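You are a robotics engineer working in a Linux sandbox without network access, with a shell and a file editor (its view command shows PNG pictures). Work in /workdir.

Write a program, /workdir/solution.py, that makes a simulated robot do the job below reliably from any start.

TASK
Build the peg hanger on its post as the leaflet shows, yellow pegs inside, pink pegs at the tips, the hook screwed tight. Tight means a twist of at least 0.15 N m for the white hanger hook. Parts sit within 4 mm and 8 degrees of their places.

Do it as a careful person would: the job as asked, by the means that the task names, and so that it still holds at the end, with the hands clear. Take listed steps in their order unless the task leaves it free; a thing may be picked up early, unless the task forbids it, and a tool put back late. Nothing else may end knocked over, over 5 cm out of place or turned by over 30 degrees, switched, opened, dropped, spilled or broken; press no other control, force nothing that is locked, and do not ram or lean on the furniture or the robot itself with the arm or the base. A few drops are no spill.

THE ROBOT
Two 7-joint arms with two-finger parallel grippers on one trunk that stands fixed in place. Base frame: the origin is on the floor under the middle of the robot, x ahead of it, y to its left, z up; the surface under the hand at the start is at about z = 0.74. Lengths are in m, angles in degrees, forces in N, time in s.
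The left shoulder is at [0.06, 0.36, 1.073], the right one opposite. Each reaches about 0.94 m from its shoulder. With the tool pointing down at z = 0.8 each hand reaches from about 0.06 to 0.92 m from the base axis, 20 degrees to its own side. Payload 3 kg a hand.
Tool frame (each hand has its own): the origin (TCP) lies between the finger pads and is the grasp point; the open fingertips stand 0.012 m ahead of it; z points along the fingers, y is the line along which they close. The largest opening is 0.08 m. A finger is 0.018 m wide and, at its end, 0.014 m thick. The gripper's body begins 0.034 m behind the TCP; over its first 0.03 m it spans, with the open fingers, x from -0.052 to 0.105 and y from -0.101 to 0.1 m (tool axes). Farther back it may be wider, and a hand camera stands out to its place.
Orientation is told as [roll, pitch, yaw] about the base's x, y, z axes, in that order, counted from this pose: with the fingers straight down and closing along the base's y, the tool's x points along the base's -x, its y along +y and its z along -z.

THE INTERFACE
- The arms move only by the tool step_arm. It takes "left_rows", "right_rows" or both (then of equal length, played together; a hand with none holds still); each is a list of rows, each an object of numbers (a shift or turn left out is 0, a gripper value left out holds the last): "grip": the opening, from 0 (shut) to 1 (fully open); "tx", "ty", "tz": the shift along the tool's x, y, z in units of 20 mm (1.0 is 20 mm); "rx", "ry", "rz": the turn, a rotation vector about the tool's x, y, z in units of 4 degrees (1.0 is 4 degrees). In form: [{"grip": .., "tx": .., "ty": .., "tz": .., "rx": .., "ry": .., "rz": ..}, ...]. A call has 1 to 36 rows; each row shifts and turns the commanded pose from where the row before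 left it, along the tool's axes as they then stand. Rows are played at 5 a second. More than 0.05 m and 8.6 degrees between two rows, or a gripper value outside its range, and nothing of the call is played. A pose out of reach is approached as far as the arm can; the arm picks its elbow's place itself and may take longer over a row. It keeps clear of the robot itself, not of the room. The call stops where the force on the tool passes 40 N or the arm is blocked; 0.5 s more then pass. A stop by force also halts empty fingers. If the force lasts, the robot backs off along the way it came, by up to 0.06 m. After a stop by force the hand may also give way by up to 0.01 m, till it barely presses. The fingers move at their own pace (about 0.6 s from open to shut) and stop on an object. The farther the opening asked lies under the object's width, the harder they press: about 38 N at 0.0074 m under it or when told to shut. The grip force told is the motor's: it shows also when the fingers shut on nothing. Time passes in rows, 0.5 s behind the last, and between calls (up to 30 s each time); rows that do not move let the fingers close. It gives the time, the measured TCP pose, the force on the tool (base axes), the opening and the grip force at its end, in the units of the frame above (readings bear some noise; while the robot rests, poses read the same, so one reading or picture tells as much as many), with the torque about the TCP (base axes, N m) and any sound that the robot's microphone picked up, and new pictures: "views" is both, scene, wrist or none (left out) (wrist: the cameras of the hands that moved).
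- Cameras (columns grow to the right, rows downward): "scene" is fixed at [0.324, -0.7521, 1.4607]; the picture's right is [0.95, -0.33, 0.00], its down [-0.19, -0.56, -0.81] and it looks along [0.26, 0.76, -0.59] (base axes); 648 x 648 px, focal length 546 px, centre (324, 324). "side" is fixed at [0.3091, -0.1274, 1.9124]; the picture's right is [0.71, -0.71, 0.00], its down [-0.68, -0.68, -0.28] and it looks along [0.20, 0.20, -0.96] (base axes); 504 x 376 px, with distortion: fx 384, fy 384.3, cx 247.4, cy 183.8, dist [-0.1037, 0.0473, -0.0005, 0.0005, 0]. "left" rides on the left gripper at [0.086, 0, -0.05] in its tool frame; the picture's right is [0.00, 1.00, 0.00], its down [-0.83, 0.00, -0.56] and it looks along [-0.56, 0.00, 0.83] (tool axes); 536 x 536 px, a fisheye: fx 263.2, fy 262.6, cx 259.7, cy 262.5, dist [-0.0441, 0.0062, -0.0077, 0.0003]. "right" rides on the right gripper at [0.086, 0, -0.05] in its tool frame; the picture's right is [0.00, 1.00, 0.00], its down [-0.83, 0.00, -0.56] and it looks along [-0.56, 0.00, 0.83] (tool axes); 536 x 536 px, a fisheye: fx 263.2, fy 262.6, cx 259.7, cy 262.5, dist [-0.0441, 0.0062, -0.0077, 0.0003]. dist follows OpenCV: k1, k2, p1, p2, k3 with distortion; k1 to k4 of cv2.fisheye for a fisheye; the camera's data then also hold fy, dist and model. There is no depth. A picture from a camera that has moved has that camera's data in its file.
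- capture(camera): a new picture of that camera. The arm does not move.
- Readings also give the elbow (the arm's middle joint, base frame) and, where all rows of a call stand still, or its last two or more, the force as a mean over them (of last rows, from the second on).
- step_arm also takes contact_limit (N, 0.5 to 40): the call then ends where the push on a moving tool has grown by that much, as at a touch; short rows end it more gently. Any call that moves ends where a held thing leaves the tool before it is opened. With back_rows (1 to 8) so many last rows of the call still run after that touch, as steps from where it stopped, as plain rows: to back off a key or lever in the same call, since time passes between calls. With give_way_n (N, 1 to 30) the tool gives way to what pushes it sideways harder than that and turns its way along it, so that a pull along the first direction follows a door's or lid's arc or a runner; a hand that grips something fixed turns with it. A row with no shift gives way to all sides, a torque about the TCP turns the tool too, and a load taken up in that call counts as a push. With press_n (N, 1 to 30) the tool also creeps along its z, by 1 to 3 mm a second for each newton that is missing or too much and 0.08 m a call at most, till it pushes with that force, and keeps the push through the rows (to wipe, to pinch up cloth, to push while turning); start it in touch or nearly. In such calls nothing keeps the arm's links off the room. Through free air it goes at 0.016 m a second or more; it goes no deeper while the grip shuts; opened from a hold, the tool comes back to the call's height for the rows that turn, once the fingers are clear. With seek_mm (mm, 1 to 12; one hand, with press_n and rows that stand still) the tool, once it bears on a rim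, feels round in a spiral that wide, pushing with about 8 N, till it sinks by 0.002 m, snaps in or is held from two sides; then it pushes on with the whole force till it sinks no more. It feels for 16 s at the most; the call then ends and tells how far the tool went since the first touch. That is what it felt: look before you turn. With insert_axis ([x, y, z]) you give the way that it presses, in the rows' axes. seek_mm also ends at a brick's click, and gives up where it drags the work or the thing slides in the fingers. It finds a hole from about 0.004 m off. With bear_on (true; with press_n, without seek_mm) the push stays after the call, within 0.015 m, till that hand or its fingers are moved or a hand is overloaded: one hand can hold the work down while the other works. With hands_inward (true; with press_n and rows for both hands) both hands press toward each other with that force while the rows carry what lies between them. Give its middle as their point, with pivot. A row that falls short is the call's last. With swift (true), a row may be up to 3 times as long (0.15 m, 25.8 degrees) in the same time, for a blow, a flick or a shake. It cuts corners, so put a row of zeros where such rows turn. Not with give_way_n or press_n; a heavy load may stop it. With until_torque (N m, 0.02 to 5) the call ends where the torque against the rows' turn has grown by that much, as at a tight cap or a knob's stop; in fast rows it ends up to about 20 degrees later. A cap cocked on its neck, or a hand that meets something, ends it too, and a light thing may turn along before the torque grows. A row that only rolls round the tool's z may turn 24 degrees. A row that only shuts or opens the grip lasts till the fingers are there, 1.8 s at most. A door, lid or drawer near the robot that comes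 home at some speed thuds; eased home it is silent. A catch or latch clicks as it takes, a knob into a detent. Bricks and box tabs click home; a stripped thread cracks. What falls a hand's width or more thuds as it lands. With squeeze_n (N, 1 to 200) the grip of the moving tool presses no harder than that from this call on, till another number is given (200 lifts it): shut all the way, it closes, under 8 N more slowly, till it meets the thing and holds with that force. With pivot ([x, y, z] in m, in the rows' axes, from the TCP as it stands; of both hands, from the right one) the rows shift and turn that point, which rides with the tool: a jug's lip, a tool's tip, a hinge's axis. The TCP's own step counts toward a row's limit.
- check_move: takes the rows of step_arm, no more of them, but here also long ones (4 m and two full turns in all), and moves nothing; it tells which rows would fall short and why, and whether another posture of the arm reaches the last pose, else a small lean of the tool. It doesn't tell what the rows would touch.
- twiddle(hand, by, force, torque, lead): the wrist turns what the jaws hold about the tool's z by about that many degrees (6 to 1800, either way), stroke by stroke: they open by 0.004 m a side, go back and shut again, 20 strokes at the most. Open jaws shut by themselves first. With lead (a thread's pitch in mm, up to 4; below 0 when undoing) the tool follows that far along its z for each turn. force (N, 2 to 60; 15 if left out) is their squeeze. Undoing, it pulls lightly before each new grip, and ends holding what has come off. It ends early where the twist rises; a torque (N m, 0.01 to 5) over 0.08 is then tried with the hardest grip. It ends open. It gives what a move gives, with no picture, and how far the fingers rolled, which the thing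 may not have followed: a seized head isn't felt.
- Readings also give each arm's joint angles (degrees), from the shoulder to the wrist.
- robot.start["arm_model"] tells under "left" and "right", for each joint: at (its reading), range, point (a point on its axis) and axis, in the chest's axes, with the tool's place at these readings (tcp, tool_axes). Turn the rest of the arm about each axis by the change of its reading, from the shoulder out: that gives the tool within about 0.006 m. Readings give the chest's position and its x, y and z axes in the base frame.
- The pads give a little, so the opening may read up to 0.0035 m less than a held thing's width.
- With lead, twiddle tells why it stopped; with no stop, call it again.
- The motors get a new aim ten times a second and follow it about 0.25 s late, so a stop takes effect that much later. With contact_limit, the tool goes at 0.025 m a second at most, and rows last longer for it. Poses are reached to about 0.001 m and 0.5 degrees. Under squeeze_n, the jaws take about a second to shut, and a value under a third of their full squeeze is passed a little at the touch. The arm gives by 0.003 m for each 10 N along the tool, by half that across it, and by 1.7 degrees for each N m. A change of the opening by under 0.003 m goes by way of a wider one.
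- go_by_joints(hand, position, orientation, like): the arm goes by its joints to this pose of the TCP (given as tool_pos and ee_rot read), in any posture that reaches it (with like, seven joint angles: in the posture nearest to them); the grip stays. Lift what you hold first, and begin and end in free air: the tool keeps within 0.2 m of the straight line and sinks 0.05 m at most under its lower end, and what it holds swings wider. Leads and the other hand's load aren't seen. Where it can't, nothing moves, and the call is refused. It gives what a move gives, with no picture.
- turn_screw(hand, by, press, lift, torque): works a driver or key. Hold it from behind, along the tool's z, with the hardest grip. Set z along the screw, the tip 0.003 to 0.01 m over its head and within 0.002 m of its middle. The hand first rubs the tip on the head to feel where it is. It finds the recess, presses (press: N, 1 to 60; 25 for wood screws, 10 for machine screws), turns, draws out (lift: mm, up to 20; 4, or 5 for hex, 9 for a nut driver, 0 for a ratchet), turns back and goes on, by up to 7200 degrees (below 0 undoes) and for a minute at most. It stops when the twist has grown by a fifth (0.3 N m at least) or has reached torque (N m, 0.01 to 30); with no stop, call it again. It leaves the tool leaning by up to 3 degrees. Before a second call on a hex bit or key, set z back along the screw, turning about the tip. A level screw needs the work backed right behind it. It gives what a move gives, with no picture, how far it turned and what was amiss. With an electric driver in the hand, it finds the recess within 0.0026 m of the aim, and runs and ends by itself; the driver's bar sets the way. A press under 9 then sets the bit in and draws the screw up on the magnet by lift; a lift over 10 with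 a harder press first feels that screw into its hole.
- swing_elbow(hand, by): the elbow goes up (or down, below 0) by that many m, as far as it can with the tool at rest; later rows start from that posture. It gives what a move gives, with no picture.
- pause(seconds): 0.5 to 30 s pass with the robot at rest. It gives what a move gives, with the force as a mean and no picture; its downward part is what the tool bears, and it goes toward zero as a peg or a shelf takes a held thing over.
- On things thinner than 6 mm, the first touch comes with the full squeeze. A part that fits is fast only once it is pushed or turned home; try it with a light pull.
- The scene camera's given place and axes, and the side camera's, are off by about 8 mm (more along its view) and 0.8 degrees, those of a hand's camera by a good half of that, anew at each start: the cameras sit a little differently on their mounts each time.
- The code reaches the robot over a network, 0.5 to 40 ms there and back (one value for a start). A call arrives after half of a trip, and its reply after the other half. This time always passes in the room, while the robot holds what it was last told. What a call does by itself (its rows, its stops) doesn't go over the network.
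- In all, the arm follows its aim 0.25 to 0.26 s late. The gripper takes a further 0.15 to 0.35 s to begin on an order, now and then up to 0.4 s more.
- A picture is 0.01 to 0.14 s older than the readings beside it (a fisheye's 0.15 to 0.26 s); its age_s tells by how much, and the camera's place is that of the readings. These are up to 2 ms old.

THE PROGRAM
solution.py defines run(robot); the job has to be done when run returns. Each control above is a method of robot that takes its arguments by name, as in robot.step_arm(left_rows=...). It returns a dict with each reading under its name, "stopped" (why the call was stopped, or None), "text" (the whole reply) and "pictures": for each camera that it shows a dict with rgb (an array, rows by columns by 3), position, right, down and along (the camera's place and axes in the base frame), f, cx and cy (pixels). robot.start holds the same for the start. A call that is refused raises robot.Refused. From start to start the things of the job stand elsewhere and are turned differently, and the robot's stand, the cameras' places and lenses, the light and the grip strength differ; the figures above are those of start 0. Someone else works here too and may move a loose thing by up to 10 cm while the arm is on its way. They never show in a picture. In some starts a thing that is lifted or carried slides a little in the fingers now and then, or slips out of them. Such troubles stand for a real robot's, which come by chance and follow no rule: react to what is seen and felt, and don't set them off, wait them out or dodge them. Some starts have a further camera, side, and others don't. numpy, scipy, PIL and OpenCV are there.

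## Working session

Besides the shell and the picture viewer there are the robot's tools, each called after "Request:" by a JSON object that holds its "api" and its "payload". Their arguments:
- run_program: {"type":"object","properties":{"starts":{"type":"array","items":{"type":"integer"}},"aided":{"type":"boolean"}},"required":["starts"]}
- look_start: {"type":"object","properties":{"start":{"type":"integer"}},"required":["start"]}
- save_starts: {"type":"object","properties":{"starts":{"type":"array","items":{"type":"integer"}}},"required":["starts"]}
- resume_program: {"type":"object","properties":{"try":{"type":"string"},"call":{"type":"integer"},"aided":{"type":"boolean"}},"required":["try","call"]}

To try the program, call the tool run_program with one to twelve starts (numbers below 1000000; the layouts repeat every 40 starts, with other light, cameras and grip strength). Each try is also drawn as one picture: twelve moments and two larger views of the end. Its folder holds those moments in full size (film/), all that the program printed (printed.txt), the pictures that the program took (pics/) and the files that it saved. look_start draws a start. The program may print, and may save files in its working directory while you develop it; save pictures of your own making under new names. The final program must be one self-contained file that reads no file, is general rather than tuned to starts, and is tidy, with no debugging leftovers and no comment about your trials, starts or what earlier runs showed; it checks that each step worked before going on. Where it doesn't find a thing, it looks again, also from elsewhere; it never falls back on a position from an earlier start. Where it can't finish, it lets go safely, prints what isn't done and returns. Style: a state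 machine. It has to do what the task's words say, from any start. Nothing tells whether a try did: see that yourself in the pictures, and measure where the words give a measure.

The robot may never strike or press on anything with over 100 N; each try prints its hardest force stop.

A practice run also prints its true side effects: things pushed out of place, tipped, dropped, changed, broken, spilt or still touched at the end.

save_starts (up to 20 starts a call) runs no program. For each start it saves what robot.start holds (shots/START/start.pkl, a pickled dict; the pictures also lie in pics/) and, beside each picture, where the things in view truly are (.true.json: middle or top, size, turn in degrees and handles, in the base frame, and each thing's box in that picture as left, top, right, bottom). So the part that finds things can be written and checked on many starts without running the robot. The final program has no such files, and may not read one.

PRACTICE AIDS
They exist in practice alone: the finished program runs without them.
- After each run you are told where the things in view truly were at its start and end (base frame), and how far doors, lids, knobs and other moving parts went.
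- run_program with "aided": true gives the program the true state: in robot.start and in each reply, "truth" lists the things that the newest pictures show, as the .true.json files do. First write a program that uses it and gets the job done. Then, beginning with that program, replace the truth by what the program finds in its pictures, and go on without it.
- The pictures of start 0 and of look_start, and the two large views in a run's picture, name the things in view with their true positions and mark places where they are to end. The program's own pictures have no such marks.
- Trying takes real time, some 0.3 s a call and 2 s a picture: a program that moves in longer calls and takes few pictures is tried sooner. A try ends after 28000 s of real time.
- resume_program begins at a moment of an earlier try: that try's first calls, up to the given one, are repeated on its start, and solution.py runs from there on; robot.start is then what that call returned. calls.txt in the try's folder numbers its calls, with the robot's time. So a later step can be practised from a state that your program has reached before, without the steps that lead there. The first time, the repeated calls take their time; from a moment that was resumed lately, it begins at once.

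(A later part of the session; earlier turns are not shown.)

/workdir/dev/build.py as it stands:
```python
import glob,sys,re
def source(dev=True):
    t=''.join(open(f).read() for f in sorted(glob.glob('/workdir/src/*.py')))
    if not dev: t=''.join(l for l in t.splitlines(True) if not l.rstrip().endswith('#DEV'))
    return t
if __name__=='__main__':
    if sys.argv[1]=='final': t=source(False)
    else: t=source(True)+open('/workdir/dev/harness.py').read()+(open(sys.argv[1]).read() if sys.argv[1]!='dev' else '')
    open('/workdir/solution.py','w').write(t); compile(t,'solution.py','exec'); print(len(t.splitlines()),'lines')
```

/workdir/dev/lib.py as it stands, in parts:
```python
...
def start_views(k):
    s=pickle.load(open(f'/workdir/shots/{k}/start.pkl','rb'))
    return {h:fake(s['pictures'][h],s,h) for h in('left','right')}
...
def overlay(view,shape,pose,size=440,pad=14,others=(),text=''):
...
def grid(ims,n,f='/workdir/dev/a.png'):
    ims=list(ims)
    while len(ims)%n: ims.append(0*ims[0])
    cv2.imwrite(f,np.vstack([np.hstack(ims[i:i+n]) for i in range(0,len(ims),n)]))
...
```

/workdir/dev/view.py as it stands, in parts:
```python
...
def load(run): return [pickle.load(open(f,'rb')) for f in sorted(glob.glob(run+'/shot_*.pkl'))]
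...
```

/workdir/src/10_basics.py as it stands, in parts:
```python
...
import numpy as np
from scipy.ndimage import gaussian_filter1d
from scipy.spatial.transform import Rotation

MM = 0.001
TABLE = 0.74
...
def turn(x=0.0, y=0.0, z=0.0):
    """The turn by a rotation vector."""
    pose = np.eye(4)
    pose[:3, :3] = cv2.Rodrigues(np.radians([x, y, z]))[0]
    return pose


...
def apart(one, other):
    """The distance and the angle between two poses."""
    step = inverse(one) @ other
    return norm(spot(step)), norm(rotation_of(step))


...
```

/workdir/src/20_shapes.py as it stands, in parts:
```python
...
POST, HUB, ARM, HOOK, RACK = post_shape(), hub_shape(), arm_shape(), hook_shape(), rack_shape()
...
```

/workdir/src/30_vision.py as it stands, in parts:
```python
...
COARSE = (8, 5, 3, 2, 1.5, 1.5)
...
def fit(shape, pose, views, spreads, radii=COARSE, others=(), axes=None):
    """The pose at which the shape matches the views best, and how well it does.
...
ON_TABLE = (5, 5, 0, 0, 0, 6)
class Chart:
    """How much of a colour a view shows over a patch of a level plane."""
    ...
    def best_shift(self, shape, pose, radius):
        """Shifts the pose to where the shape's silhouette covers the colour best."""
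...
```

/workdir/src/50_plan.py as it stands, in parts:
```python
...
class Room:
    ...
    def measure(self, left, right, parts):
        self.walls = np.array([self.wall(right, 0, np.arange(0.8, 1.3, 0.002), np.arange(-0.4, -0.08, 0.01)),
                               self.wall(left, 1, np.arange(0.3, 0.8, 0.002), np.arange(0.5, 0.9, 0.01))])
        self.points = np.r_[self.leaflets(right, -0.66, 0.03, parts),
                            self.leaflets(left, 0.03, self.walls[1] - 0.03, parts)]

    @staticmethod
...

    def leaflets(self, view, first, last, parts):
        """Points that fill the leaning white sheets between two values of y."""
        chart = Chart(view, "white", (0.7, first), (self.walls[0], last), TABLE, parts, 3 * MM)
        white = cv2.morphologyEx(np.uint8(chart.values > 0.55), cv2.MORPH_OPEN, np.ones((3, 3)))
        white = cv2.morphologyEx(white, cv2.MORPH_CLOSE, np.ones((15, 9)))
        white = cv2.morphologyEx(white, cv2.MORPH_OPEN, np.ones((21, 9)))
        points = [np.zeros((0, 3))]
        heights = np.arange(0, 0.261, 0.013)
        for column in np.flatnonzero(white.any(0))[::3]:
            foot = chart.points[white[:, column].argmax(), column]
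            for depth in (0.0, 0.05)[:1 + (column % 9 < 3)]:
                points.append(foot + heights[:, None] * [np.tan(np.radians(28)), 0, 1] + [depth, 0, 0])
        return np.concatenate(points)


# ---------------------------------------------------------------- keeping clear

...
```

View /workdir/dev/a.png

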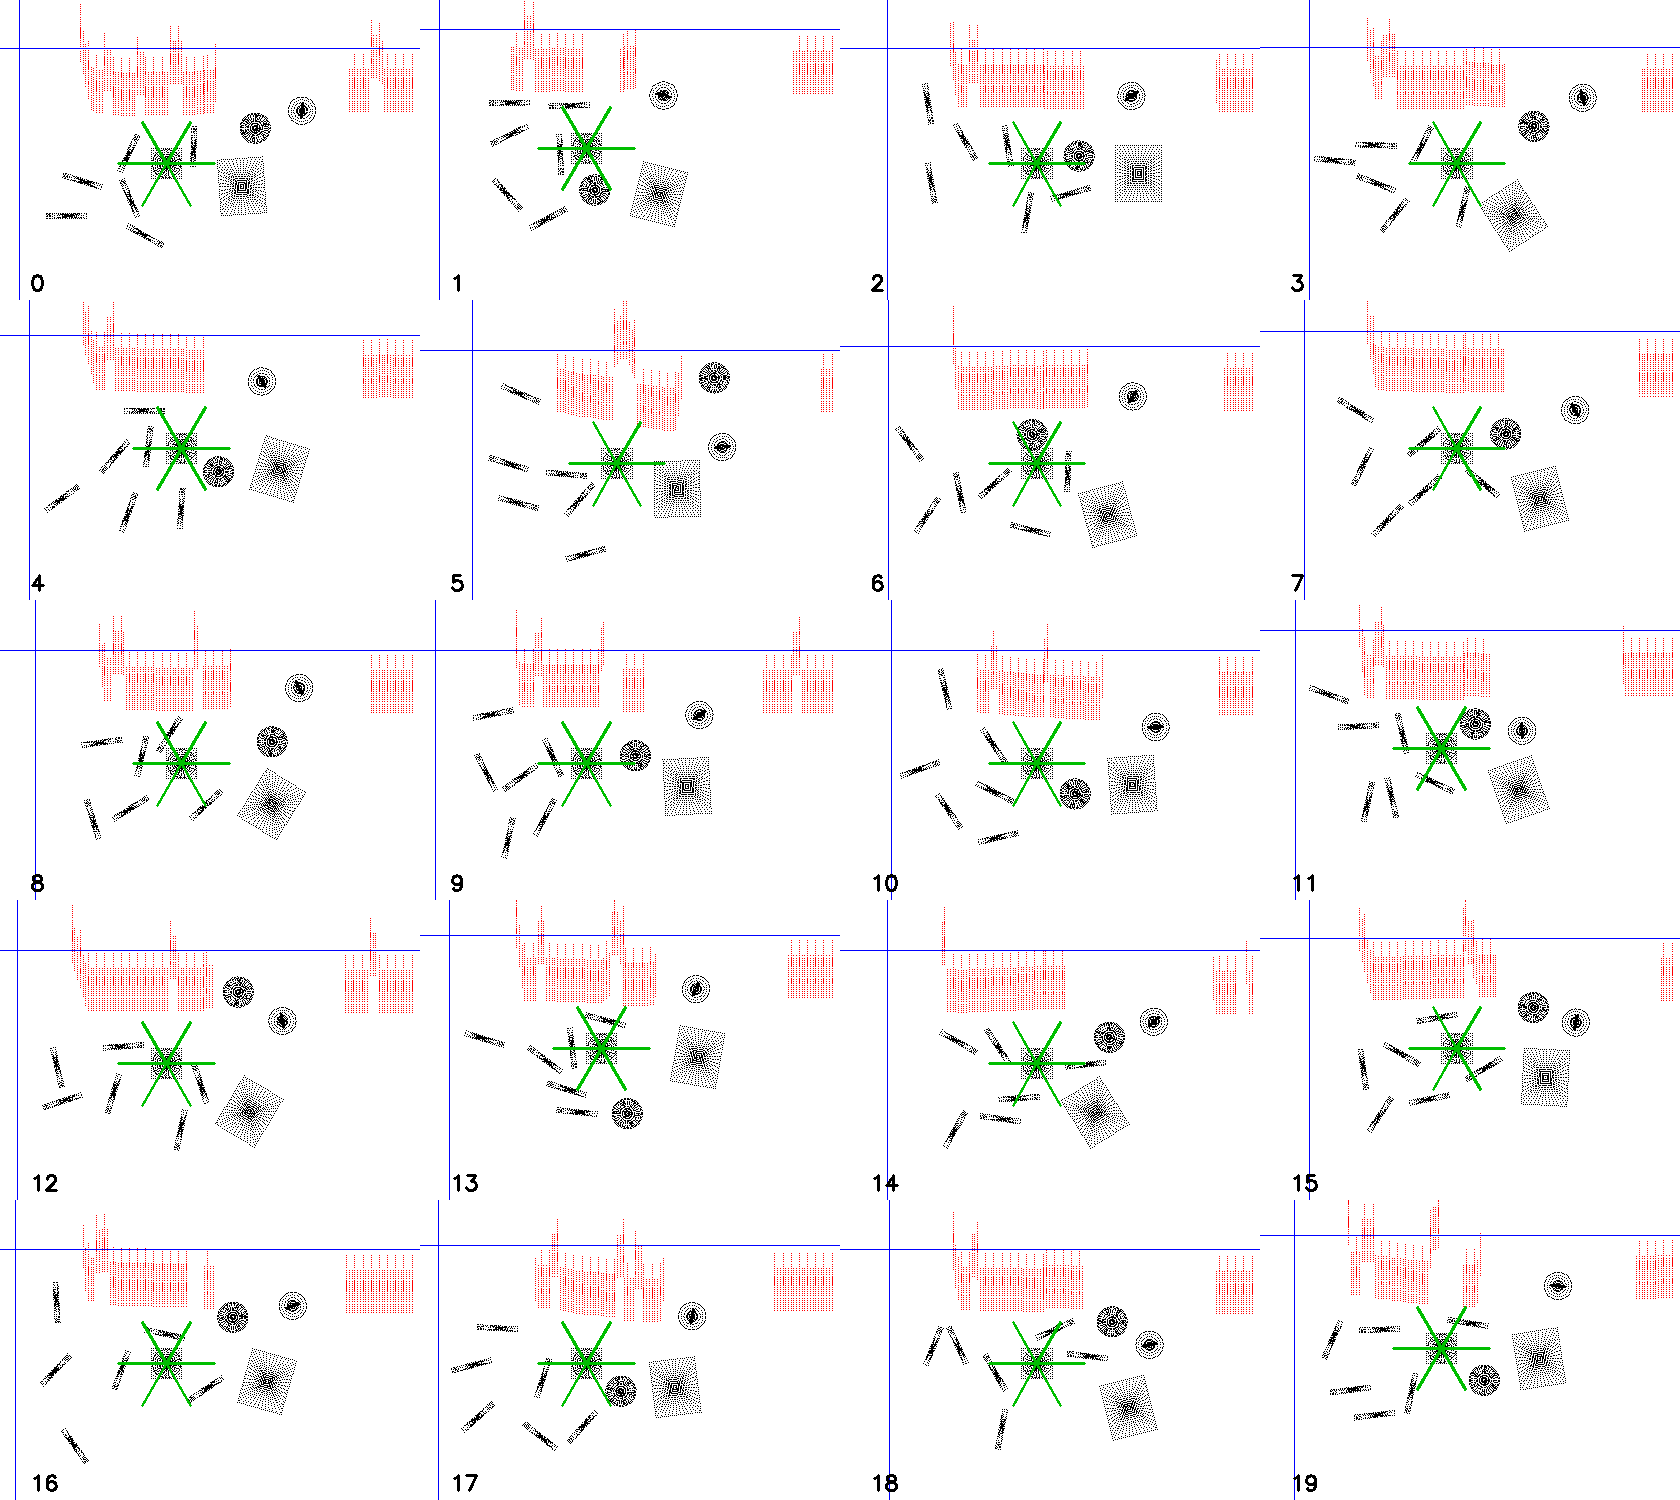

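```bash
cd /workdir && python - <<'E'
f='src/50_plan.py';t=open(f).read()
a=t.index("    def leaflets(self");b=t.index("# ---------------------------------------------------------------- keeping clear")
t=t[:a]+'''    def leaflets(self, views, parts):
        """Points that fill the leaning white sheets, from the nearer camera's view of their feet."""
        right, left = (Chart(view, "white", (0.7, -0.66), self.walls - 0.02, TABLE, parts, 3 * MM) for view in views)
        use_left = left.seen & ((left.points[..., 1] > (left.eye[1] + right.eye[1]) / 2) | ~right.seen)
        white = np.uint8(np.where(use_left, left.values, right.values) > 0.55)
        for how, size in ((cv2.MORPH_OPEN, (3, 3)), (cv2.MORPH_CLOSE, (15, 9)), (cv2.MORPH_OPEN, (21, 9))):
            white = cv2.morphologyEx(white, how, np.ones(size))
        feet = grey_opening(np.where(white.any(0), white.argmax(0), len(white)), 55)
        slope = np.arange(0, 0.261, 0.013)[:, None] * [np.tan(np.radians(28)), 0, 1]
        points = [np.zeros((0, 3))]
        for count, column in enumerate(np.flatnonzero(feet < len(white))[::3]):
            foot = left.points[feet[column], column]
            points += [foot + slope] + [foot + slope[::2] + [0.05, 0, 0]] * (count % 2)
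        return np.concatenate(points)


'''+t[b:]
t=t.replace('''        self.points = np.r_[self.leaflets(right, -0.66, 0.03, parts),
                            self.leaflets(left, 0.03, self.walls[1] - 0.03, parts)]
''','''        self.points = self.leaflets((right, left), parts)
''')
open(f,'w').write(t)
f='src/10_basics.py';t=open(f).read()
t=t.replace("import gaussian_filter1d\n","import gaussian_filter1d, grey_opening\n")
open(f,'w').write(t)
E
cd dev; python t7.py >/dev/null; cp a.png b.png; cat > t8.py <<'E'
from lib import *
L=pickle.load(open('layouts.pkl','rb'));ims=[]
for k in (1,16,17,18,8,10,9,12):
    r=start_views(k)['right'];T=[p for n,p in L[k]['parts'] if n=='rack'][0]
    ch=Chart(r,'brown',(.3,-.5),(1,.3),TABLE,[])
    s,G=ch.best_shift(RACK,T,.03);P,m=fit(RACK,G,[r],ON_TABLE,COARSE[1:])
    print(k,round(s,2),round(m,2),round(ch.best_shift(RACK,G@turn(z=90),.03)[0],2),apart(G,P));ims.append(overlay(r,RACK,P,text=str(k)))
grid(ims,4)
E
python t8.py
```

```text
1 0.72 0.48 0.55 (np.float64(0.0040602764611477465), np.float64(0.5022667627752211))
16 0.57 0.49 0.35 (np.float64(0.0006846319893012515), np.float64(0.44500250511750233))
17 0.57 0.49 0.48 (np.float64(0.004449141546065955), np.float64(0.3254073581956816))
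18 0.59 0.61 0.41 (np.float64(0.001211916566712869), np.float64(0.30148167708742857))
8 0.62 0.64 0.39 (np.float64(0.00017437171429829715), np.float64(0.4284247732131792))
10 0.71 0.62 0.46 (np.float64(0.002014126613979537), np.float64(0.33255771057779726))
9 0.71 0.4 0.51 (np.float64(0.0023938636580587403), np.float64(0.19869675189558994))
12 0.82 0.63 0.48 (np.float64(0.0008980925021626782), np.float64(0.4854574008026762))
```

View /workdir/dev/a.png

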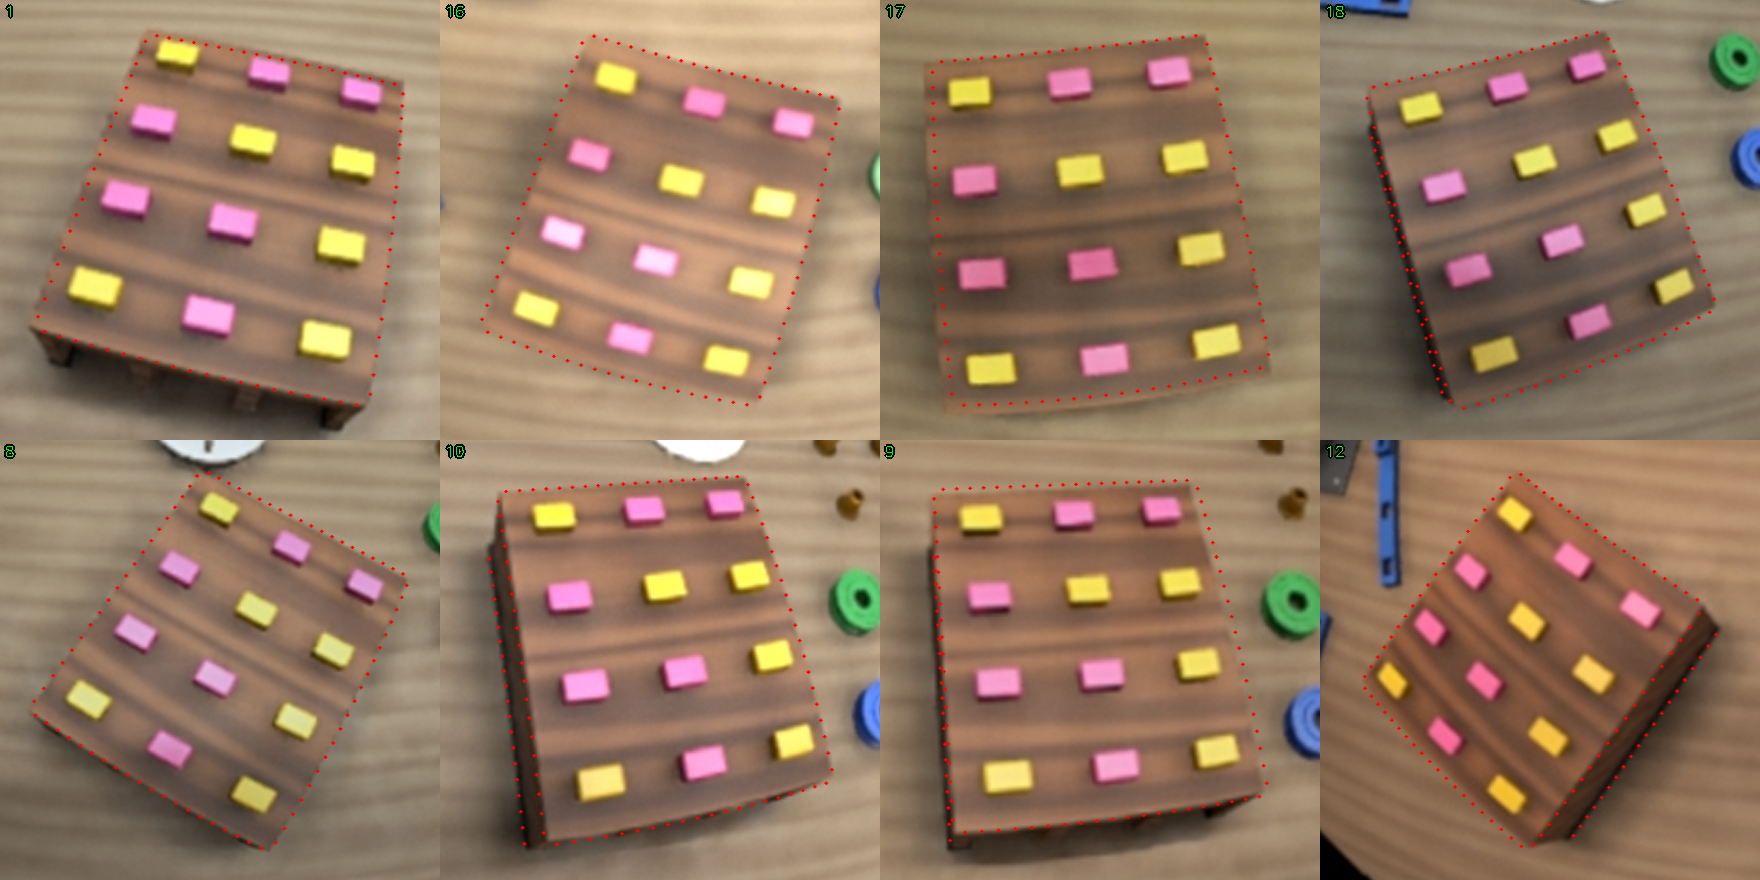

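```bash
cd /workdir; ls; ls src dev; wc -l src/*.py; cat src/10_basics.py src/20_shapes.py
```

```text
dev
pics
runs
shots
solution.py
src
start0
dev:
a.png
b.png
base.py
build.py
col.py
fit0.py
g1.py
harness.py
layouts.pkl
lib.py
m_left0.png
m_left1.png
m_right0.png
m_right1.png
m_scene0.png
m_scene1.png
o1.py
p0.pkl
t1.py
t2.py
t3.py
t4.py
t5.py
t6.py
t7.py
t8.py
view.py
x_survey.py

src:
10_basics.py
20_shapes.py
30_vision.py
40_hand.py
50_plan.py
   92 src/10_basics.py
  209 src/20_shapes.py
  263 src/30_vision.py
  153 src/40_hand.py
  203 src/50_plan.py
  920 total
"""Builds the peg hanger on its post: hub, six arms, hook, yellow pegs, pink pegs.

The hand cameras are calibrated on the post and find every part by fitting its outline.
A state machine (class Job) then takes one part at a time from where it lies to its seat.
Lengths are in metres and angles in degrees; shapes are drawn in millimetres.
"""
import collections
import functools
import itertools

import cv2
import numpy as np
from scipy.ndimage import gaussian_filter1d, grey_opening
from scipy.spatial.transform import Rotation

MM = 0.001
TABLE = 0.74
EYE = np.eye(4)
DOWN = np.diag([-1.0, 1.0, -1.0, 1.0])


class Setback(Exception):
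    """A step did not work; the job goes on from a fresh look."""


# ---------------------------------------------------------------- poses (4 x 4 matrices)

def shift(x=0.0, y=0.0, z=0.0):
    pose = np.eye(4)
    pose[:3, 3] = x, y, z
    return pose


def turn(x=0.0, y=0.0, z=0.0):
    """The turn by a rotation vector."""
    pose = np.eye(4)
    pose[:3, :3] = cv2.Rodrigues(np.radians([x, y, z]))[0]
    return pose


def inverse(pose):
    back = np.eye(4)
    back[:3, :3] = pose[:3, :3].T
    back[:3, 3] = -pose[:3, 3] @ pose[:3, :3]
    return back


def carried(pose, points):
    return np.asarray(points) @ pose[:3, :3].T + pose[:3, 3]


def spot(pose):
    return pose[:3, 3]


def rotation_of(pose):
    return Rotation.from_matrix(pose[:3, :3]).as_rotvec(degrees=True)


def yaw_of(pose):
    return np.degrees(np.arctan2(pose[1, 0], pose[0, 0]))


def lean_of(pose):
    return np.degrees(np.arccos(np.clip(pose[2, 2], -1, 1)))


def raised(pose, height):
    return shift(z=height) @ pose


def nudged(pose, by):
    """The pose after a shift (mm) and a turn in its own axes."""
    return pose @ shift(*np.multiply(by[:3], MM)) @ turn(*by[3:6])


def apart(one, other):
    """The distance and the angle between two poses."""
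    step = inverse(one) @ other
    return norm(spot(step)), norm(rotation_of(step))


def norm(vectors):
    return np.linalg.norm(vectors, axis=-1)


def unit(vectors):
    return vectors / (norm(vectors)[..., None] + 1e-12)


def wrapped(angle, period=360.0):
    return (angle + period / 2) % period - period / 2


# ---------------------------------------------------------------- shapes

class Shape:
    """A thing as convex solids, with the edges that a camera can see of it."""

    def __init__(self, name, colour, period=360, spacing=3.0):
        self.name, self.colour, self.period, self.spacing = name, colour, period, spacing
        self.edges = np.zeros((0, 7))
        self.cloud = np.zeros((0, 3))
        self.solids, self.corners = [], []

    def line(self, start, end, radius=0.0):
        """Samples of a straight edge or, with a radius, of the axis of a rod."""
        start, end = np.array(start, float), np.array(end, float)
        length = norm(end - start)
        count = int(np.clip(length / self.spacing, 1, 20))
        margin = min(1.5, length / 4)
        along = margin + (np.arange(count) + 0.5) / count * (length - 2 * margin)
        way = unit(end - start)
        self.samples(start + along[:, None] * way, np.tile(way, (count, 1)), radius)

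    def samples(self, points, ways, radius=0.0):
        rows = np.c_[points * MM, ways, np.full(len(points), radius * MM)]
        self.edges = np.r_[self.edges, rows]

    def rim(self, outline, z):
        for start, end in zip(outline, np.roll(outline, 1, 0)):
            self.line([*start, z], [*end, z])

    def solid(self, outline, bottom, top, at=EYE):
        """An upright prism over a counterclockwise outline."""
        sides = np.roll(outline, -1, 0) - outline
        flat = unit(np.c_[sides[:, 1], -sides[:, 0], np.zeros(len(sides))])
        normals = np.r_[flat, [[0, 0, 1], [0, 0, -1]]] @ at[:3, :3].T
        depths = np.r_[(flat[:, :2] * outline).sum(1), top, -bottom] * MM + normals @ spot(at)
        corners = carried(at, stacked(outline, [bottom, top]) * MM)
        self.corners.append(corners)
        self.solids.append((normals, depths, corners.mean(0), norm(corners - corners.mean(0)).max()))
        ring = np.concatenate([np.linspace(start, start + side, int(norm(side) // 7) + 1, False)
                               for start, side in zip(outline, sides)])
        middle = outline.mean(0)
        scales = np.linspace(0, 1, int(norm(outline - middle).min() // 9) + 1, False)[1:]
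        lid = [middle[None]] + [middle + (ring[::2] - middle) * scale for scale in scales]
        levels = np.linspace(bottom, top, int((top - bottom) // 12) + 2)
        points = np.r_[stacked(ring, levels), stacked(np.concatenate(lid), [top])]
        self.cloud = np.r_[self.cloud, carried(at, points * MM)]

    def prism(self, outline, bottom, top):
        self.rim(outline, bottom)
        self.rim(outline, top)
        for corner in outline:
            self.line([*corner, bottom], [*corner, top])
        self.solid(outline, bottom, top)

    def cylinder(self, radius, bottom, top):
        circle = polygon(radius, int(12 + 1.2 * radius))
        ways = unit(np.c_[-circle[:, 1], circle[:, 0], np.zeros(len(circle))])
        for z in (bottom, top):
            self.samples(stacked(circle, [z]), ways)
        if top - bottom > 6:
            self.line([0, 0, bottom], [0, 0, top], radius)
        self.solid(polygon(radius, 32 if radius > 20 else 12), bottom, top)

    def wire(self, path, radius):
        """A round wire along a path of (x, z) points."""
        for (x0, z0), (x1, z1) in zip(path, path[1:]):
            self.line([x0, 0, z0], [x1, 0, z1], radius)
            at = shift(x0 * MM, 0, z0 * MM) @ turn(y=np.degrees(np.arctan2(x1 - x0, z1 - z0)))
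            self.solid(polygon(0.9 * radius, 6), 0, np.hypot(x1 - x0, z1 - z0), at)

    def outline(self, eye):
        """Edge points and their directions, as seen from an eye in the shape's frame."""
        points, ways, radii = self.edges[:, :3], self.edges[:, 3:6], self.edges[:, 6:]
        rods = radii[:, 0] > 0
        across = np.cross(ways[rods], eye - points[rods])
        sine = np.minimum(radii[rods] / norm(across)[:, None], 0.9)
        side = radii[rods] * np.sqrt(1 - sine ** 2) * unit(across)
        front = points[rods] + radii[rods] * sine * np.cross(unit(across), ways[rods])
        return (np.r_[points[~rods], front + side, front - side],
                np.r_[ways[~rods], ways[rods], ways[rods]])

    def hides(self, points, eye, skin=0.0):
        """Which points the solids, grown by a skin, hide from the eye."""
        hidden = np.zeros(len(points), bool)
        rays = eye - points
        ways = unit(rays)
        for normals, depths, middle, size in self.solids:
            sight = eye - middle
            near = np.flatnonzero(sight @ sight - (ways @ sight) ** 2 < (size + 2 * MM) ** 2)
            if len(near):
                rate = rays[near] @ normals.T + 1e-15
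                where = (depths + skin - points[near] @ normals.T) / rate
                enters, leaves = np.where(rate > 0, 0, where).max(1), np.where(rate > 0, where, 1).min(1)
                hidden[near] |= np.maximum(enters, 0) < np.minimum(leaves, 1)
        return hidden

    @property
    def middle(self):
        return (self.cloud.min(0) + self.cloud.max(0)) / 2

    def boxes(self):
        """The solids' bounding boxes, as lowest and highest corners."""
        return np.array([[corners.min(0), corners.max(0)] for corners in self.corners])


def polygon(radius, count):
    angles = np.arange(count) * 2 * np.pi / count
    return radius * np.c_[np.cos(angles), np.sin(angles)]


def oblong(length, width, x=0.0, y=0.0):
    return np.array([[-1, -1], [1, -1], [1, 1], [-1, 1]]) * [length / 2, width / 2] + [x, y]


def stacked(outline, levels):
    return np.concatenate([np.c_[outline, np.full(len(outline), z)] for z in levels])


def post_shape():
    shape = Shape("post", "grey", 90)
    shape.prism(oblong(100, 100), 0, 5)
    shape.cylinder(14, 5, 73.6)
    shape.cylinder(46.8, 73.6, 77.6)
    shape.prism(polygon(9.25, 6), 77.6, 88)
    return shape


def hub_shape():
    shape = Shape("hub", "white", 60)
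    shape.cylinder(46, 0, 14)
    shape.cylinder(50, 14, 18)
    shape.cylinder(10, 18, 34)
    shape.cylinder(5.7, 34, 50)
    for angle in range(0, 360, 60):
        shape.prism(oblong(14, 6, 36) @ turn(z=angle)[:2, :2].T, 18, 34.5)
    return shape


def arm_shape():
    """The origin is under the socket; x runs to the tip."""
    shape = Shape("arm", "blue", spacing=2.0)
    shape.prism(oblong(21, 16, 0.1), 0, 20)
    shape.prism(oblong(111.4, 16, 66.3), 0, 9.8)
    shape.rim(oblong(14.5, 6.5), 20)
    for x in SLOTS.values():
        shape.rim(oblong(14.8, 9.7, x), 9.8)
    return shape


def hook_shape():
    shape = Shape("hook", "white")
    shape.cylinder(45, 0, 4.4)
    shape.cylinder(15, 4.4, 24.3)
    arc = np.radians(np.linspace(-15, 235, 21))
    shape.wire(np.c_[20.7 * np.cos(arc), RING + 20.7 * np.sin(arc)], 4.35)
    shape.wire([[0, 24.3], [0, 38]], 4.35)
    return shape


def peg_shape(colour):
    """The origin is under the head; the shank points down."""
    shape = Shape(colour + " peg", colour, 180, 1.5)
    shape.prism(oblong(20.2, 14), 0.4, 9.6)
    shape.solid(oblong(12, 8.5), -47, 0.4)
    shape.solid(oblong(8, 8.5), -58.5, -47)
    shape.rim(oblong(8, 8.5), -58.5)
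    for x, y in oblong(2, 8.5):
        shape.line([6.75 * x, y, 0], [6 * x, y, -47])
        shape.line([6 * x, y, -47], [4 * x, y, -58.5])
    return shape


def rack_shape():
    shape = Shape("rack", "brown", 180, 5.0)
    shape.rim(oblong(184, 150), RACK_TOP)
    shape.solid(oblong(184, 150), 0, RACK_TOP)
    for y in (-75, 75):
        shape.line([-92, y, 0], [92, y, 0])
    return shape


SLOTS = {"yellow": 60.1, "pink": 108.2}
RING = 69.7
RACK_TOP = 63.0
POST, HUB, ARM, HOOK, RACK = post_shape(), hub_shape(), arm_shape(), hook_shape(), rack_shape()
PEGS = {colour: peg_shape(colour) for colour in SLOTS}
HOLES = [shift(x * 46.1 * MM, y * 50 * MM, RACK_TOP * MM) @ turn(z=90)
         for x in (-1.5, -0.5, 0.5, 1.5) for y in (-1, 0, 1)]


class Part:
    """A thing where it is believed to be, and the seat that it is in, if any."""

    def __init__(self, shape, pose, seat=None):
        self.shape, self.pose, self.seat = shape, pose, seat
        self.built = False

    @property
    def middle(self):
        return carried(self.pose, self.shape.middle)

    def points(self):
        return carried(self.pose, self.shape.cloud)

    def hides(self, points, eye, skin):
        back = inverse(self.pose)
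        return self.shape.hides(carried(back, points), carried(back, eye), skin)
```

```bash
cd /workdir; cat src/30_vision.py
```

```text
# ---------------------------------------------------------------- pictures

MOUNT = shift(0.086, 0, -0.05) @ turn(y=-34.25) @ turn(z=90)


def gripper_shape(width):
    """The fingers and the body of a gripper, in the tool's frame."""
    shape = Shape("gripper", None)
    shape.solid(oblong(46, 206), -60, -34)
    for side in (-1, 1):
        for inner, outer, back, front in ((0, 14, -6, 12), (2, 20, -14, -6), (6, 26, -34, -14)):
            middle = side * (width / MM + inner + outer) / 2
            shape.solid(oblong(19 if front > 0 else 22, outer - inner, 0, middle), back, front)
    return shape


def ramp(value, middle, half):
    return np.clip((value - middle) / half, -1, 1)


class View:
    """A picture of a hand camera, with the hand as it then stood."""

    def __init__(self, picture, hand):
        self.lens = {key: picture[key] for key in ("f", "fy", "cx", "cy", "dist")}
        self.image = picture["rgb"].astype(np.float32)
        self.hand, self.tool = hand, hand.pose
        self.gripper = Part(gripper_shape(hand.width), hand.pose)
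        logs = np.log(cv2.GaussianBlur(self.image, (0, 0), 0.7) + 6)
        self.tone = np.dstack([logs[..., 1], logs[..., 0] - logs[..., 1], logs[..., 2] - logs[..., 1]])
        self.wood = self.table_tone()

    @property
    def camera(self):
        return self.tool @ self.hand.mount

    def project(self, points, camera=None):
        local = carried(inverse(self.camera if camera is None else camera), points)
        off_axis = norm(local[..., :2]) + 1e-12
        angle = np.minimum(np.arctan2(off_axis, local[..., 2]), 1.4)
        bent = angle * np.polyval([*self.lens["dist"][::-1], 1], angle ** 2)
        return (local[..., :2] * (bent / off_axis)[..., None] * [self.lens["f"], self.lens["fy"]]
                + [self.lens["cx"], self.lens["cy"]])

    def shows(self, points, camera=None):
        """Which points lie in the picture and are not behind the gripper."""
        camera = self.camera if camera is None else camera
        inside = norm(self.project(points, camera) - [self.lens["cx"], self.lens["cy"]]) < 0.95 * self.lens["f"]
        inside[inside] = ~self.gripper.hides(points[inside], spot(camera), 1.2 * MM)
        return inside

    def table_tone(self):
        """Brightness, redness and blueness of the wood that the picture shows."""
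        points = np.mgrid[0.34:0.9:0.015, -0.45:0.5:0.015, TABLE:TABLE:1j].reshape(3, -1).T
        points = points[self.shows(points)]
        points = points[np.argsort(norm(points - spot(self.camera)))[:1200]]
        tones = sample(self.tone, self.project(points)[None])[0]
        if self.hand.wood is None:
            return np.median(tones, 0)
        alike = tones[norm(tones[:, 1:] - self.hand.wood[1:]) < 0.12]
        return np.median(alike, 0) if len(alike) > 60 else self.hand.wood

    def likeness(self, colour, pixels):
        """From -1 to 1: how much these pixels have the colour."""
        light, red, blue = np.moveaxis(sample(self.tone, pixels) - self.wood, -1, 0)
        tests = {
            "blue": [ramp(blue - red, 0.72, 0.2), ramp(-red, 0.2, 0.1)],
            "grey": [ramp(blue - red - 0.25 * light, 0.32, 0.1), ramp(red - blue, -0.95, 0.15)],
            "white": [ramp(light + 0.7 * (blue - red), 0.3, 0.2), ramp(red - blue, -0.55, 0.1),
                      ramp(-red, 0.03, 0.05), ramp(blue, -0.05, 0.08)],
            "yellow": [ramp(-blue - 0.7 * red, 0.3, 0.15), ramp(red, -0.4, 0.1)],
            "pink": [ramp(blue + red, 0.45, 0.15), ramp(red, 0.1, 0.1), ramp(blue, 0.15, 0.1)],
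            "brown": [ramp(np.maximum(red, -blue - 0.15), 0.1, 0.07)],
        }
        return np.min(tests[colour], 0)

    def edges_near(self, pixels, normals, radius):
        """For each pixel, the offset along its normal to the best edge and that edge's strength."""
        steps = np.arange(-radius - 2, radius + 2.01, 0.5)
        lines = pixels[:, None] + steps[:, None] * normals[:, None]
        along = normals[:, None, ::-1] * [1, -1]
        profile = sum(sample(self.image, lines + k * along, cv2.INTER_CUBIC) for k in (-1, 0, 1)) / 3
        slope = 2 * norm(gaussian_filter1d(profile, 1.2, axis=1, order=1))
        inner, reach = slope[:, 1:-1], steps[1:-1] / radius
        peaks = (inner > slope[:, 2:]) & (inner >= slope[:, :-2]) & (abs(reach) <= 1)
        merit = peaks * np.sqrt(inner) * np.exp(-reach ** 2)
        best, rows = merit.argmax(1) + 1, np.arange(len(pixels))
        before, top, after = (slope[rows, best + k] for k in (-1, 0, 1))
        offsets = steps[best] + 0.25 * (before - after) / np.minimum(before - 2 * top + after, -1e-6)
        return offsets, top * peaks.any(1)


def sample(image, pixels, how=cv2.INTER_LINEAR):
    return cv2.remap(image, np.ascontiguousarray(pixels, np.float32), None, how)


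# ---------------------------------------------------------------- fitting outlines

COARSE = (8, 5, 3, 2, 1.5, 1.5)
FINE = (4, 2.5, 1.5, 1.5)


def align(shape, views, locate, spreads, radii, others=()):
    """Fits a shape's edges to the views.

    locate(values, view) gives the camera's and the shape's pose; spreads tells how far
    each value may stray from zero. Returns the values and the share of edges that match.
    """
    spreads = np.array(spreads, float)
    free = np.flatnonzero(spreads)
    values, prior = np.zeros(len(spreads)), np.diag(spreads[free] ** -2)
    for radius in radii:
        terms = [edge_terms(shape, view, locate, values, free, radius, others) for view in views]
        slopes, offsets, weights = (np.concatenate(column) for column in zip(*terms))
        if np.count_nonzero(weights) < 8:
            return values, 0.0
        step = np.zeros(len(free))
        for _ in range(8):
            misses = offsets - slopes @ step
            trust = weights / (1 + (misses / max(radius / 4, 0.35)) ** 2)
            step = np.linalg.solve(slopes.T @ (slopes * trust[:, None]) + prior,
                                   slopes.T @ (trust * offsets) - prior @ values[free])
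        values[free] += step
    return values, np.sum((weights > 0) & (abs(misses) < 0.7)) / (len(weights) + 4)


def edge_terms(shape, view, locate, values, free, radius, others):
    camera, pose = locate(values, view)
    eye = carried(inverse(pose), spot(camera))
    points, ways = shape.outline(eye)
    seen = ~shape.hides(points, eye, -0.15 * MM) & view.shows(carried(pose, points), camera)
    for other in others:
        seen[seen] = ~other.hides(carried(pose, points[seen]), spot(camera), 0.0)
    if not seen.any():
        return np.zeros((0, len(free))), np.zeros(0), np.zeros(0)
    points, ways = points[seen], ways[seen]
    pixels = view.project(carried(pose, points), camera)
    normals = unit(view.project(carried(pose, points + 1e-4 * ways), camera) - pixels)[:, ::-1] * [-1, 1]
    offsets, strengths = view.edges_near(pixels, normals, radius)
    slopes = []
    for probe in 0.01 * np.eye(len(values))[free]:
        camera, pose = locate(values + probe, view)
        slopes.append(((view.project(carried(pose, points), camera) - pixels) * normals).sum(1) / 0.01)
    return np.transpose(slopes), offsets, (strengths > 4) * np.minimum(strengths / 20, 1)


def fit(shape, pose, views, spreads, radii=COARSE, others=(), axes=None):
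    """The pose at which the shape matches the views best, and how well it does.

    The spreads (mm and degrees) count along the given axes, else along the shape's own.
    """
    axes = pose if axes is None else axes
    relative = inverse(axes) @ pose
    values, match = align(shape, views, lambda values, view: (view.camera, nudged(axes, values) @ relative),
                          spreads, radii, others)
    return nudged(axes, values) @ relative, match


def upright_at(pose):
    return shift(*spot(pose))


# ---------------------------------------------------------------- searching

ON_TABLE = (5, 5, 0, 0, 0, 6)


class Chart:
    """How much of a colour a view shows over a patch of a level plane."""

    def __init__(self, view, colour, low, high, level, others, cell=2 * MM):
        self.low, self.level, self.cell, self.eye = np.array(low), level, cell, spot(view.camera)
        counts = np.ceil((np.array(high) - low) / cell / 3).astype(int) * 3
        self.points = np.dstack([*np.indices(counts) * cell + self.low[:, None, None], np.full(counts, level)])
        coarse = self.points[1::3, 1::3].reshape(-1, 3)
        seen = view.shows(coarse)
        for other in others:
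            seen[seen] = ~other.hides(coarse[seen], self.eye, MM)
        self.seen = np.kron(seen.reshape(counts // 3), np.ones((3, 3), bool))
        self.values = np.float32(self.seen * (view.likeness(colour, view.project(self.points)) + 1) / 2)

    def shadow(self, shape, pose):
        """The corners of each solid as the eye sees them on the plane, in cells."""
        polygons = []
        for corners in shape.corners:
            rays = carried(pose, corners) - self.eye
            ground = self.eye[:2] + rays[:, :2] * (self.level - self.eye[2]) / np.minimum(rays[:, 2:], -0.02)
            polygons.append((ground - self.low) / self.cell)
        return polygons

    def best_shift(self, shape, pose, radius):
        """Shifts the pose to where the shape's silhouette covers the colour best."""
        polygons, slack, band = self.shadow(shape, pose), int(radius / self.cell), 4
        first = np.floor(np.concatenate(polygons).min(0)).astype(int) - band - 1
        size = np.ceil(np.concatenate(polygons).max(0)).astype(int) + band + 2 - first
        if size.max() > 300:
            return 0.0, pose
        inside = painted([polygon - first for polygon in polygons], size)
        around = cv2.dilate(inside, np.ones((2 * band + 1,) * 2)) - inside
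        crop = np.float32([[1, 0, slack - first[1]], [0, 1, slack - first[0]]])
        window = cv2.warpAffine(self.values, crop, tuple(int(n) for n in size[::-1] + 2 * slack))
        scores = cv2.matchTemplate(window, inside / inside.sum() - around / around.sum(), cv2.TM_CCORR)
        cells = np.subtract(np.unravel_index(scores.argmax(), scores.shape), slack)
        nearer = (self.eye[2] - carried(pose, shape.middle)[2]) / (self.eye[2] - self.level)
        return scores.max(), shift(*cells * self.cell * nearer) @ pose

    def erase(self, shape, pose):
        self.values *= 1 - cv2.dilate(painted(self.shadow(shape, pose), self.values.shape), np.ones((5, 5)))


def painted(polygons, size):
    image = np.zeros(size, np.uint8)
    for points in polygons:
        cv2.fillConvexPoly(image, cv2.convexHull(np.int32(points[:, ::-1] * 16)), 1, shift=4)
    return np.float32(image)


def search(view, shape, low, high, others=(), rests=(EYE,), level=TABLE, most=1):
    """Finds things of this shape in an area; returns their merits and poses, the best first."""
    chart = Chart(view, shape.colour, np.subtract(low, 0.08), np.add(high, 0.08), level, others)
    extent = np.ptp(shape.cloud, axis=0)
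    scale = np.sqrt(np.prod(np.sort(extent)[1:])) / 3.5 / chart.cell
    allowed = np.float32(((chart.points[..., :2] > low) & (chart.points[..., :2] < high)).all(-1))
    found = []
    for _ in range(most + 3):
        blobs = cv2.GaussianBlur(chart.values, (0, 0), scale) - cv2.GaussianBlur(chart.values, (0, 0), 2 * scale)
        row, column = np.unravel_index((blobs * allowed).argmax(), blobs.shape)
        if (blobs * allowed).max() < 0.03 or sum(merit > SURE for merit, _ in found) >= most:
            break
        merit, pose = best_pose(view, chart, shape, chart.points[row, column], rests, others)
        cv2.circle(allowed, (int(column), int(row)), int(2 * scale), 0, -1)
        if merit > LIKELY:
            chart.erase(shape, pose)
            found.append((merit, pose))
    return sorted(found, key=lambda item: -item[0])[:most]


def best_pose(view, chart, shape, seed, rests, others):
    """Tries the shape in every rest and heading near a seed point."""
    step = 6 if np.ptp(shape.cloud[:, 0]) > 0.12 else 15
    seed = seed + (chart.eye - seed) * shape.middle[2] / (chart.eye[2] - seed[2])
    guesses = []
    for rest in rests:
        centred = shift(*-carried(rest, shape.middle)[:2]) @ rest
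        for yaw in range(0, shape.period if rest is EYE else 360, step):
            guesses.append(chart.best_shift(shape, shift(*seed[:2], chart.level) @ turn(z=yaw) @ centred, 0.05))
    guesses.sort(key=lambda guess: -guess[0])
    tried, best = [], (0.0, None)
    for score, guess in guesses:
        if len(tried) == 3 + len(rests) or score < max(0.2, 0.7 * guesses[0][0]):
            break
        if all(apart(guess, other)[1] > 14 for other in tried):
            tried.append(guess)
            axes = shift(*carried(guess, shape.middle))
            pose, match = fit(shape, guess, [view], ON_TABLE, COARSE[1:], others, axes)
            merit = match * (0.5 + 0.5 * chart.best_shift(shape, pose, 0)[0])
            best = max(best, (merit, pose), key=lambda item: item[0])
    return best


SURE, LIKELY = 0.5, 0.25
```

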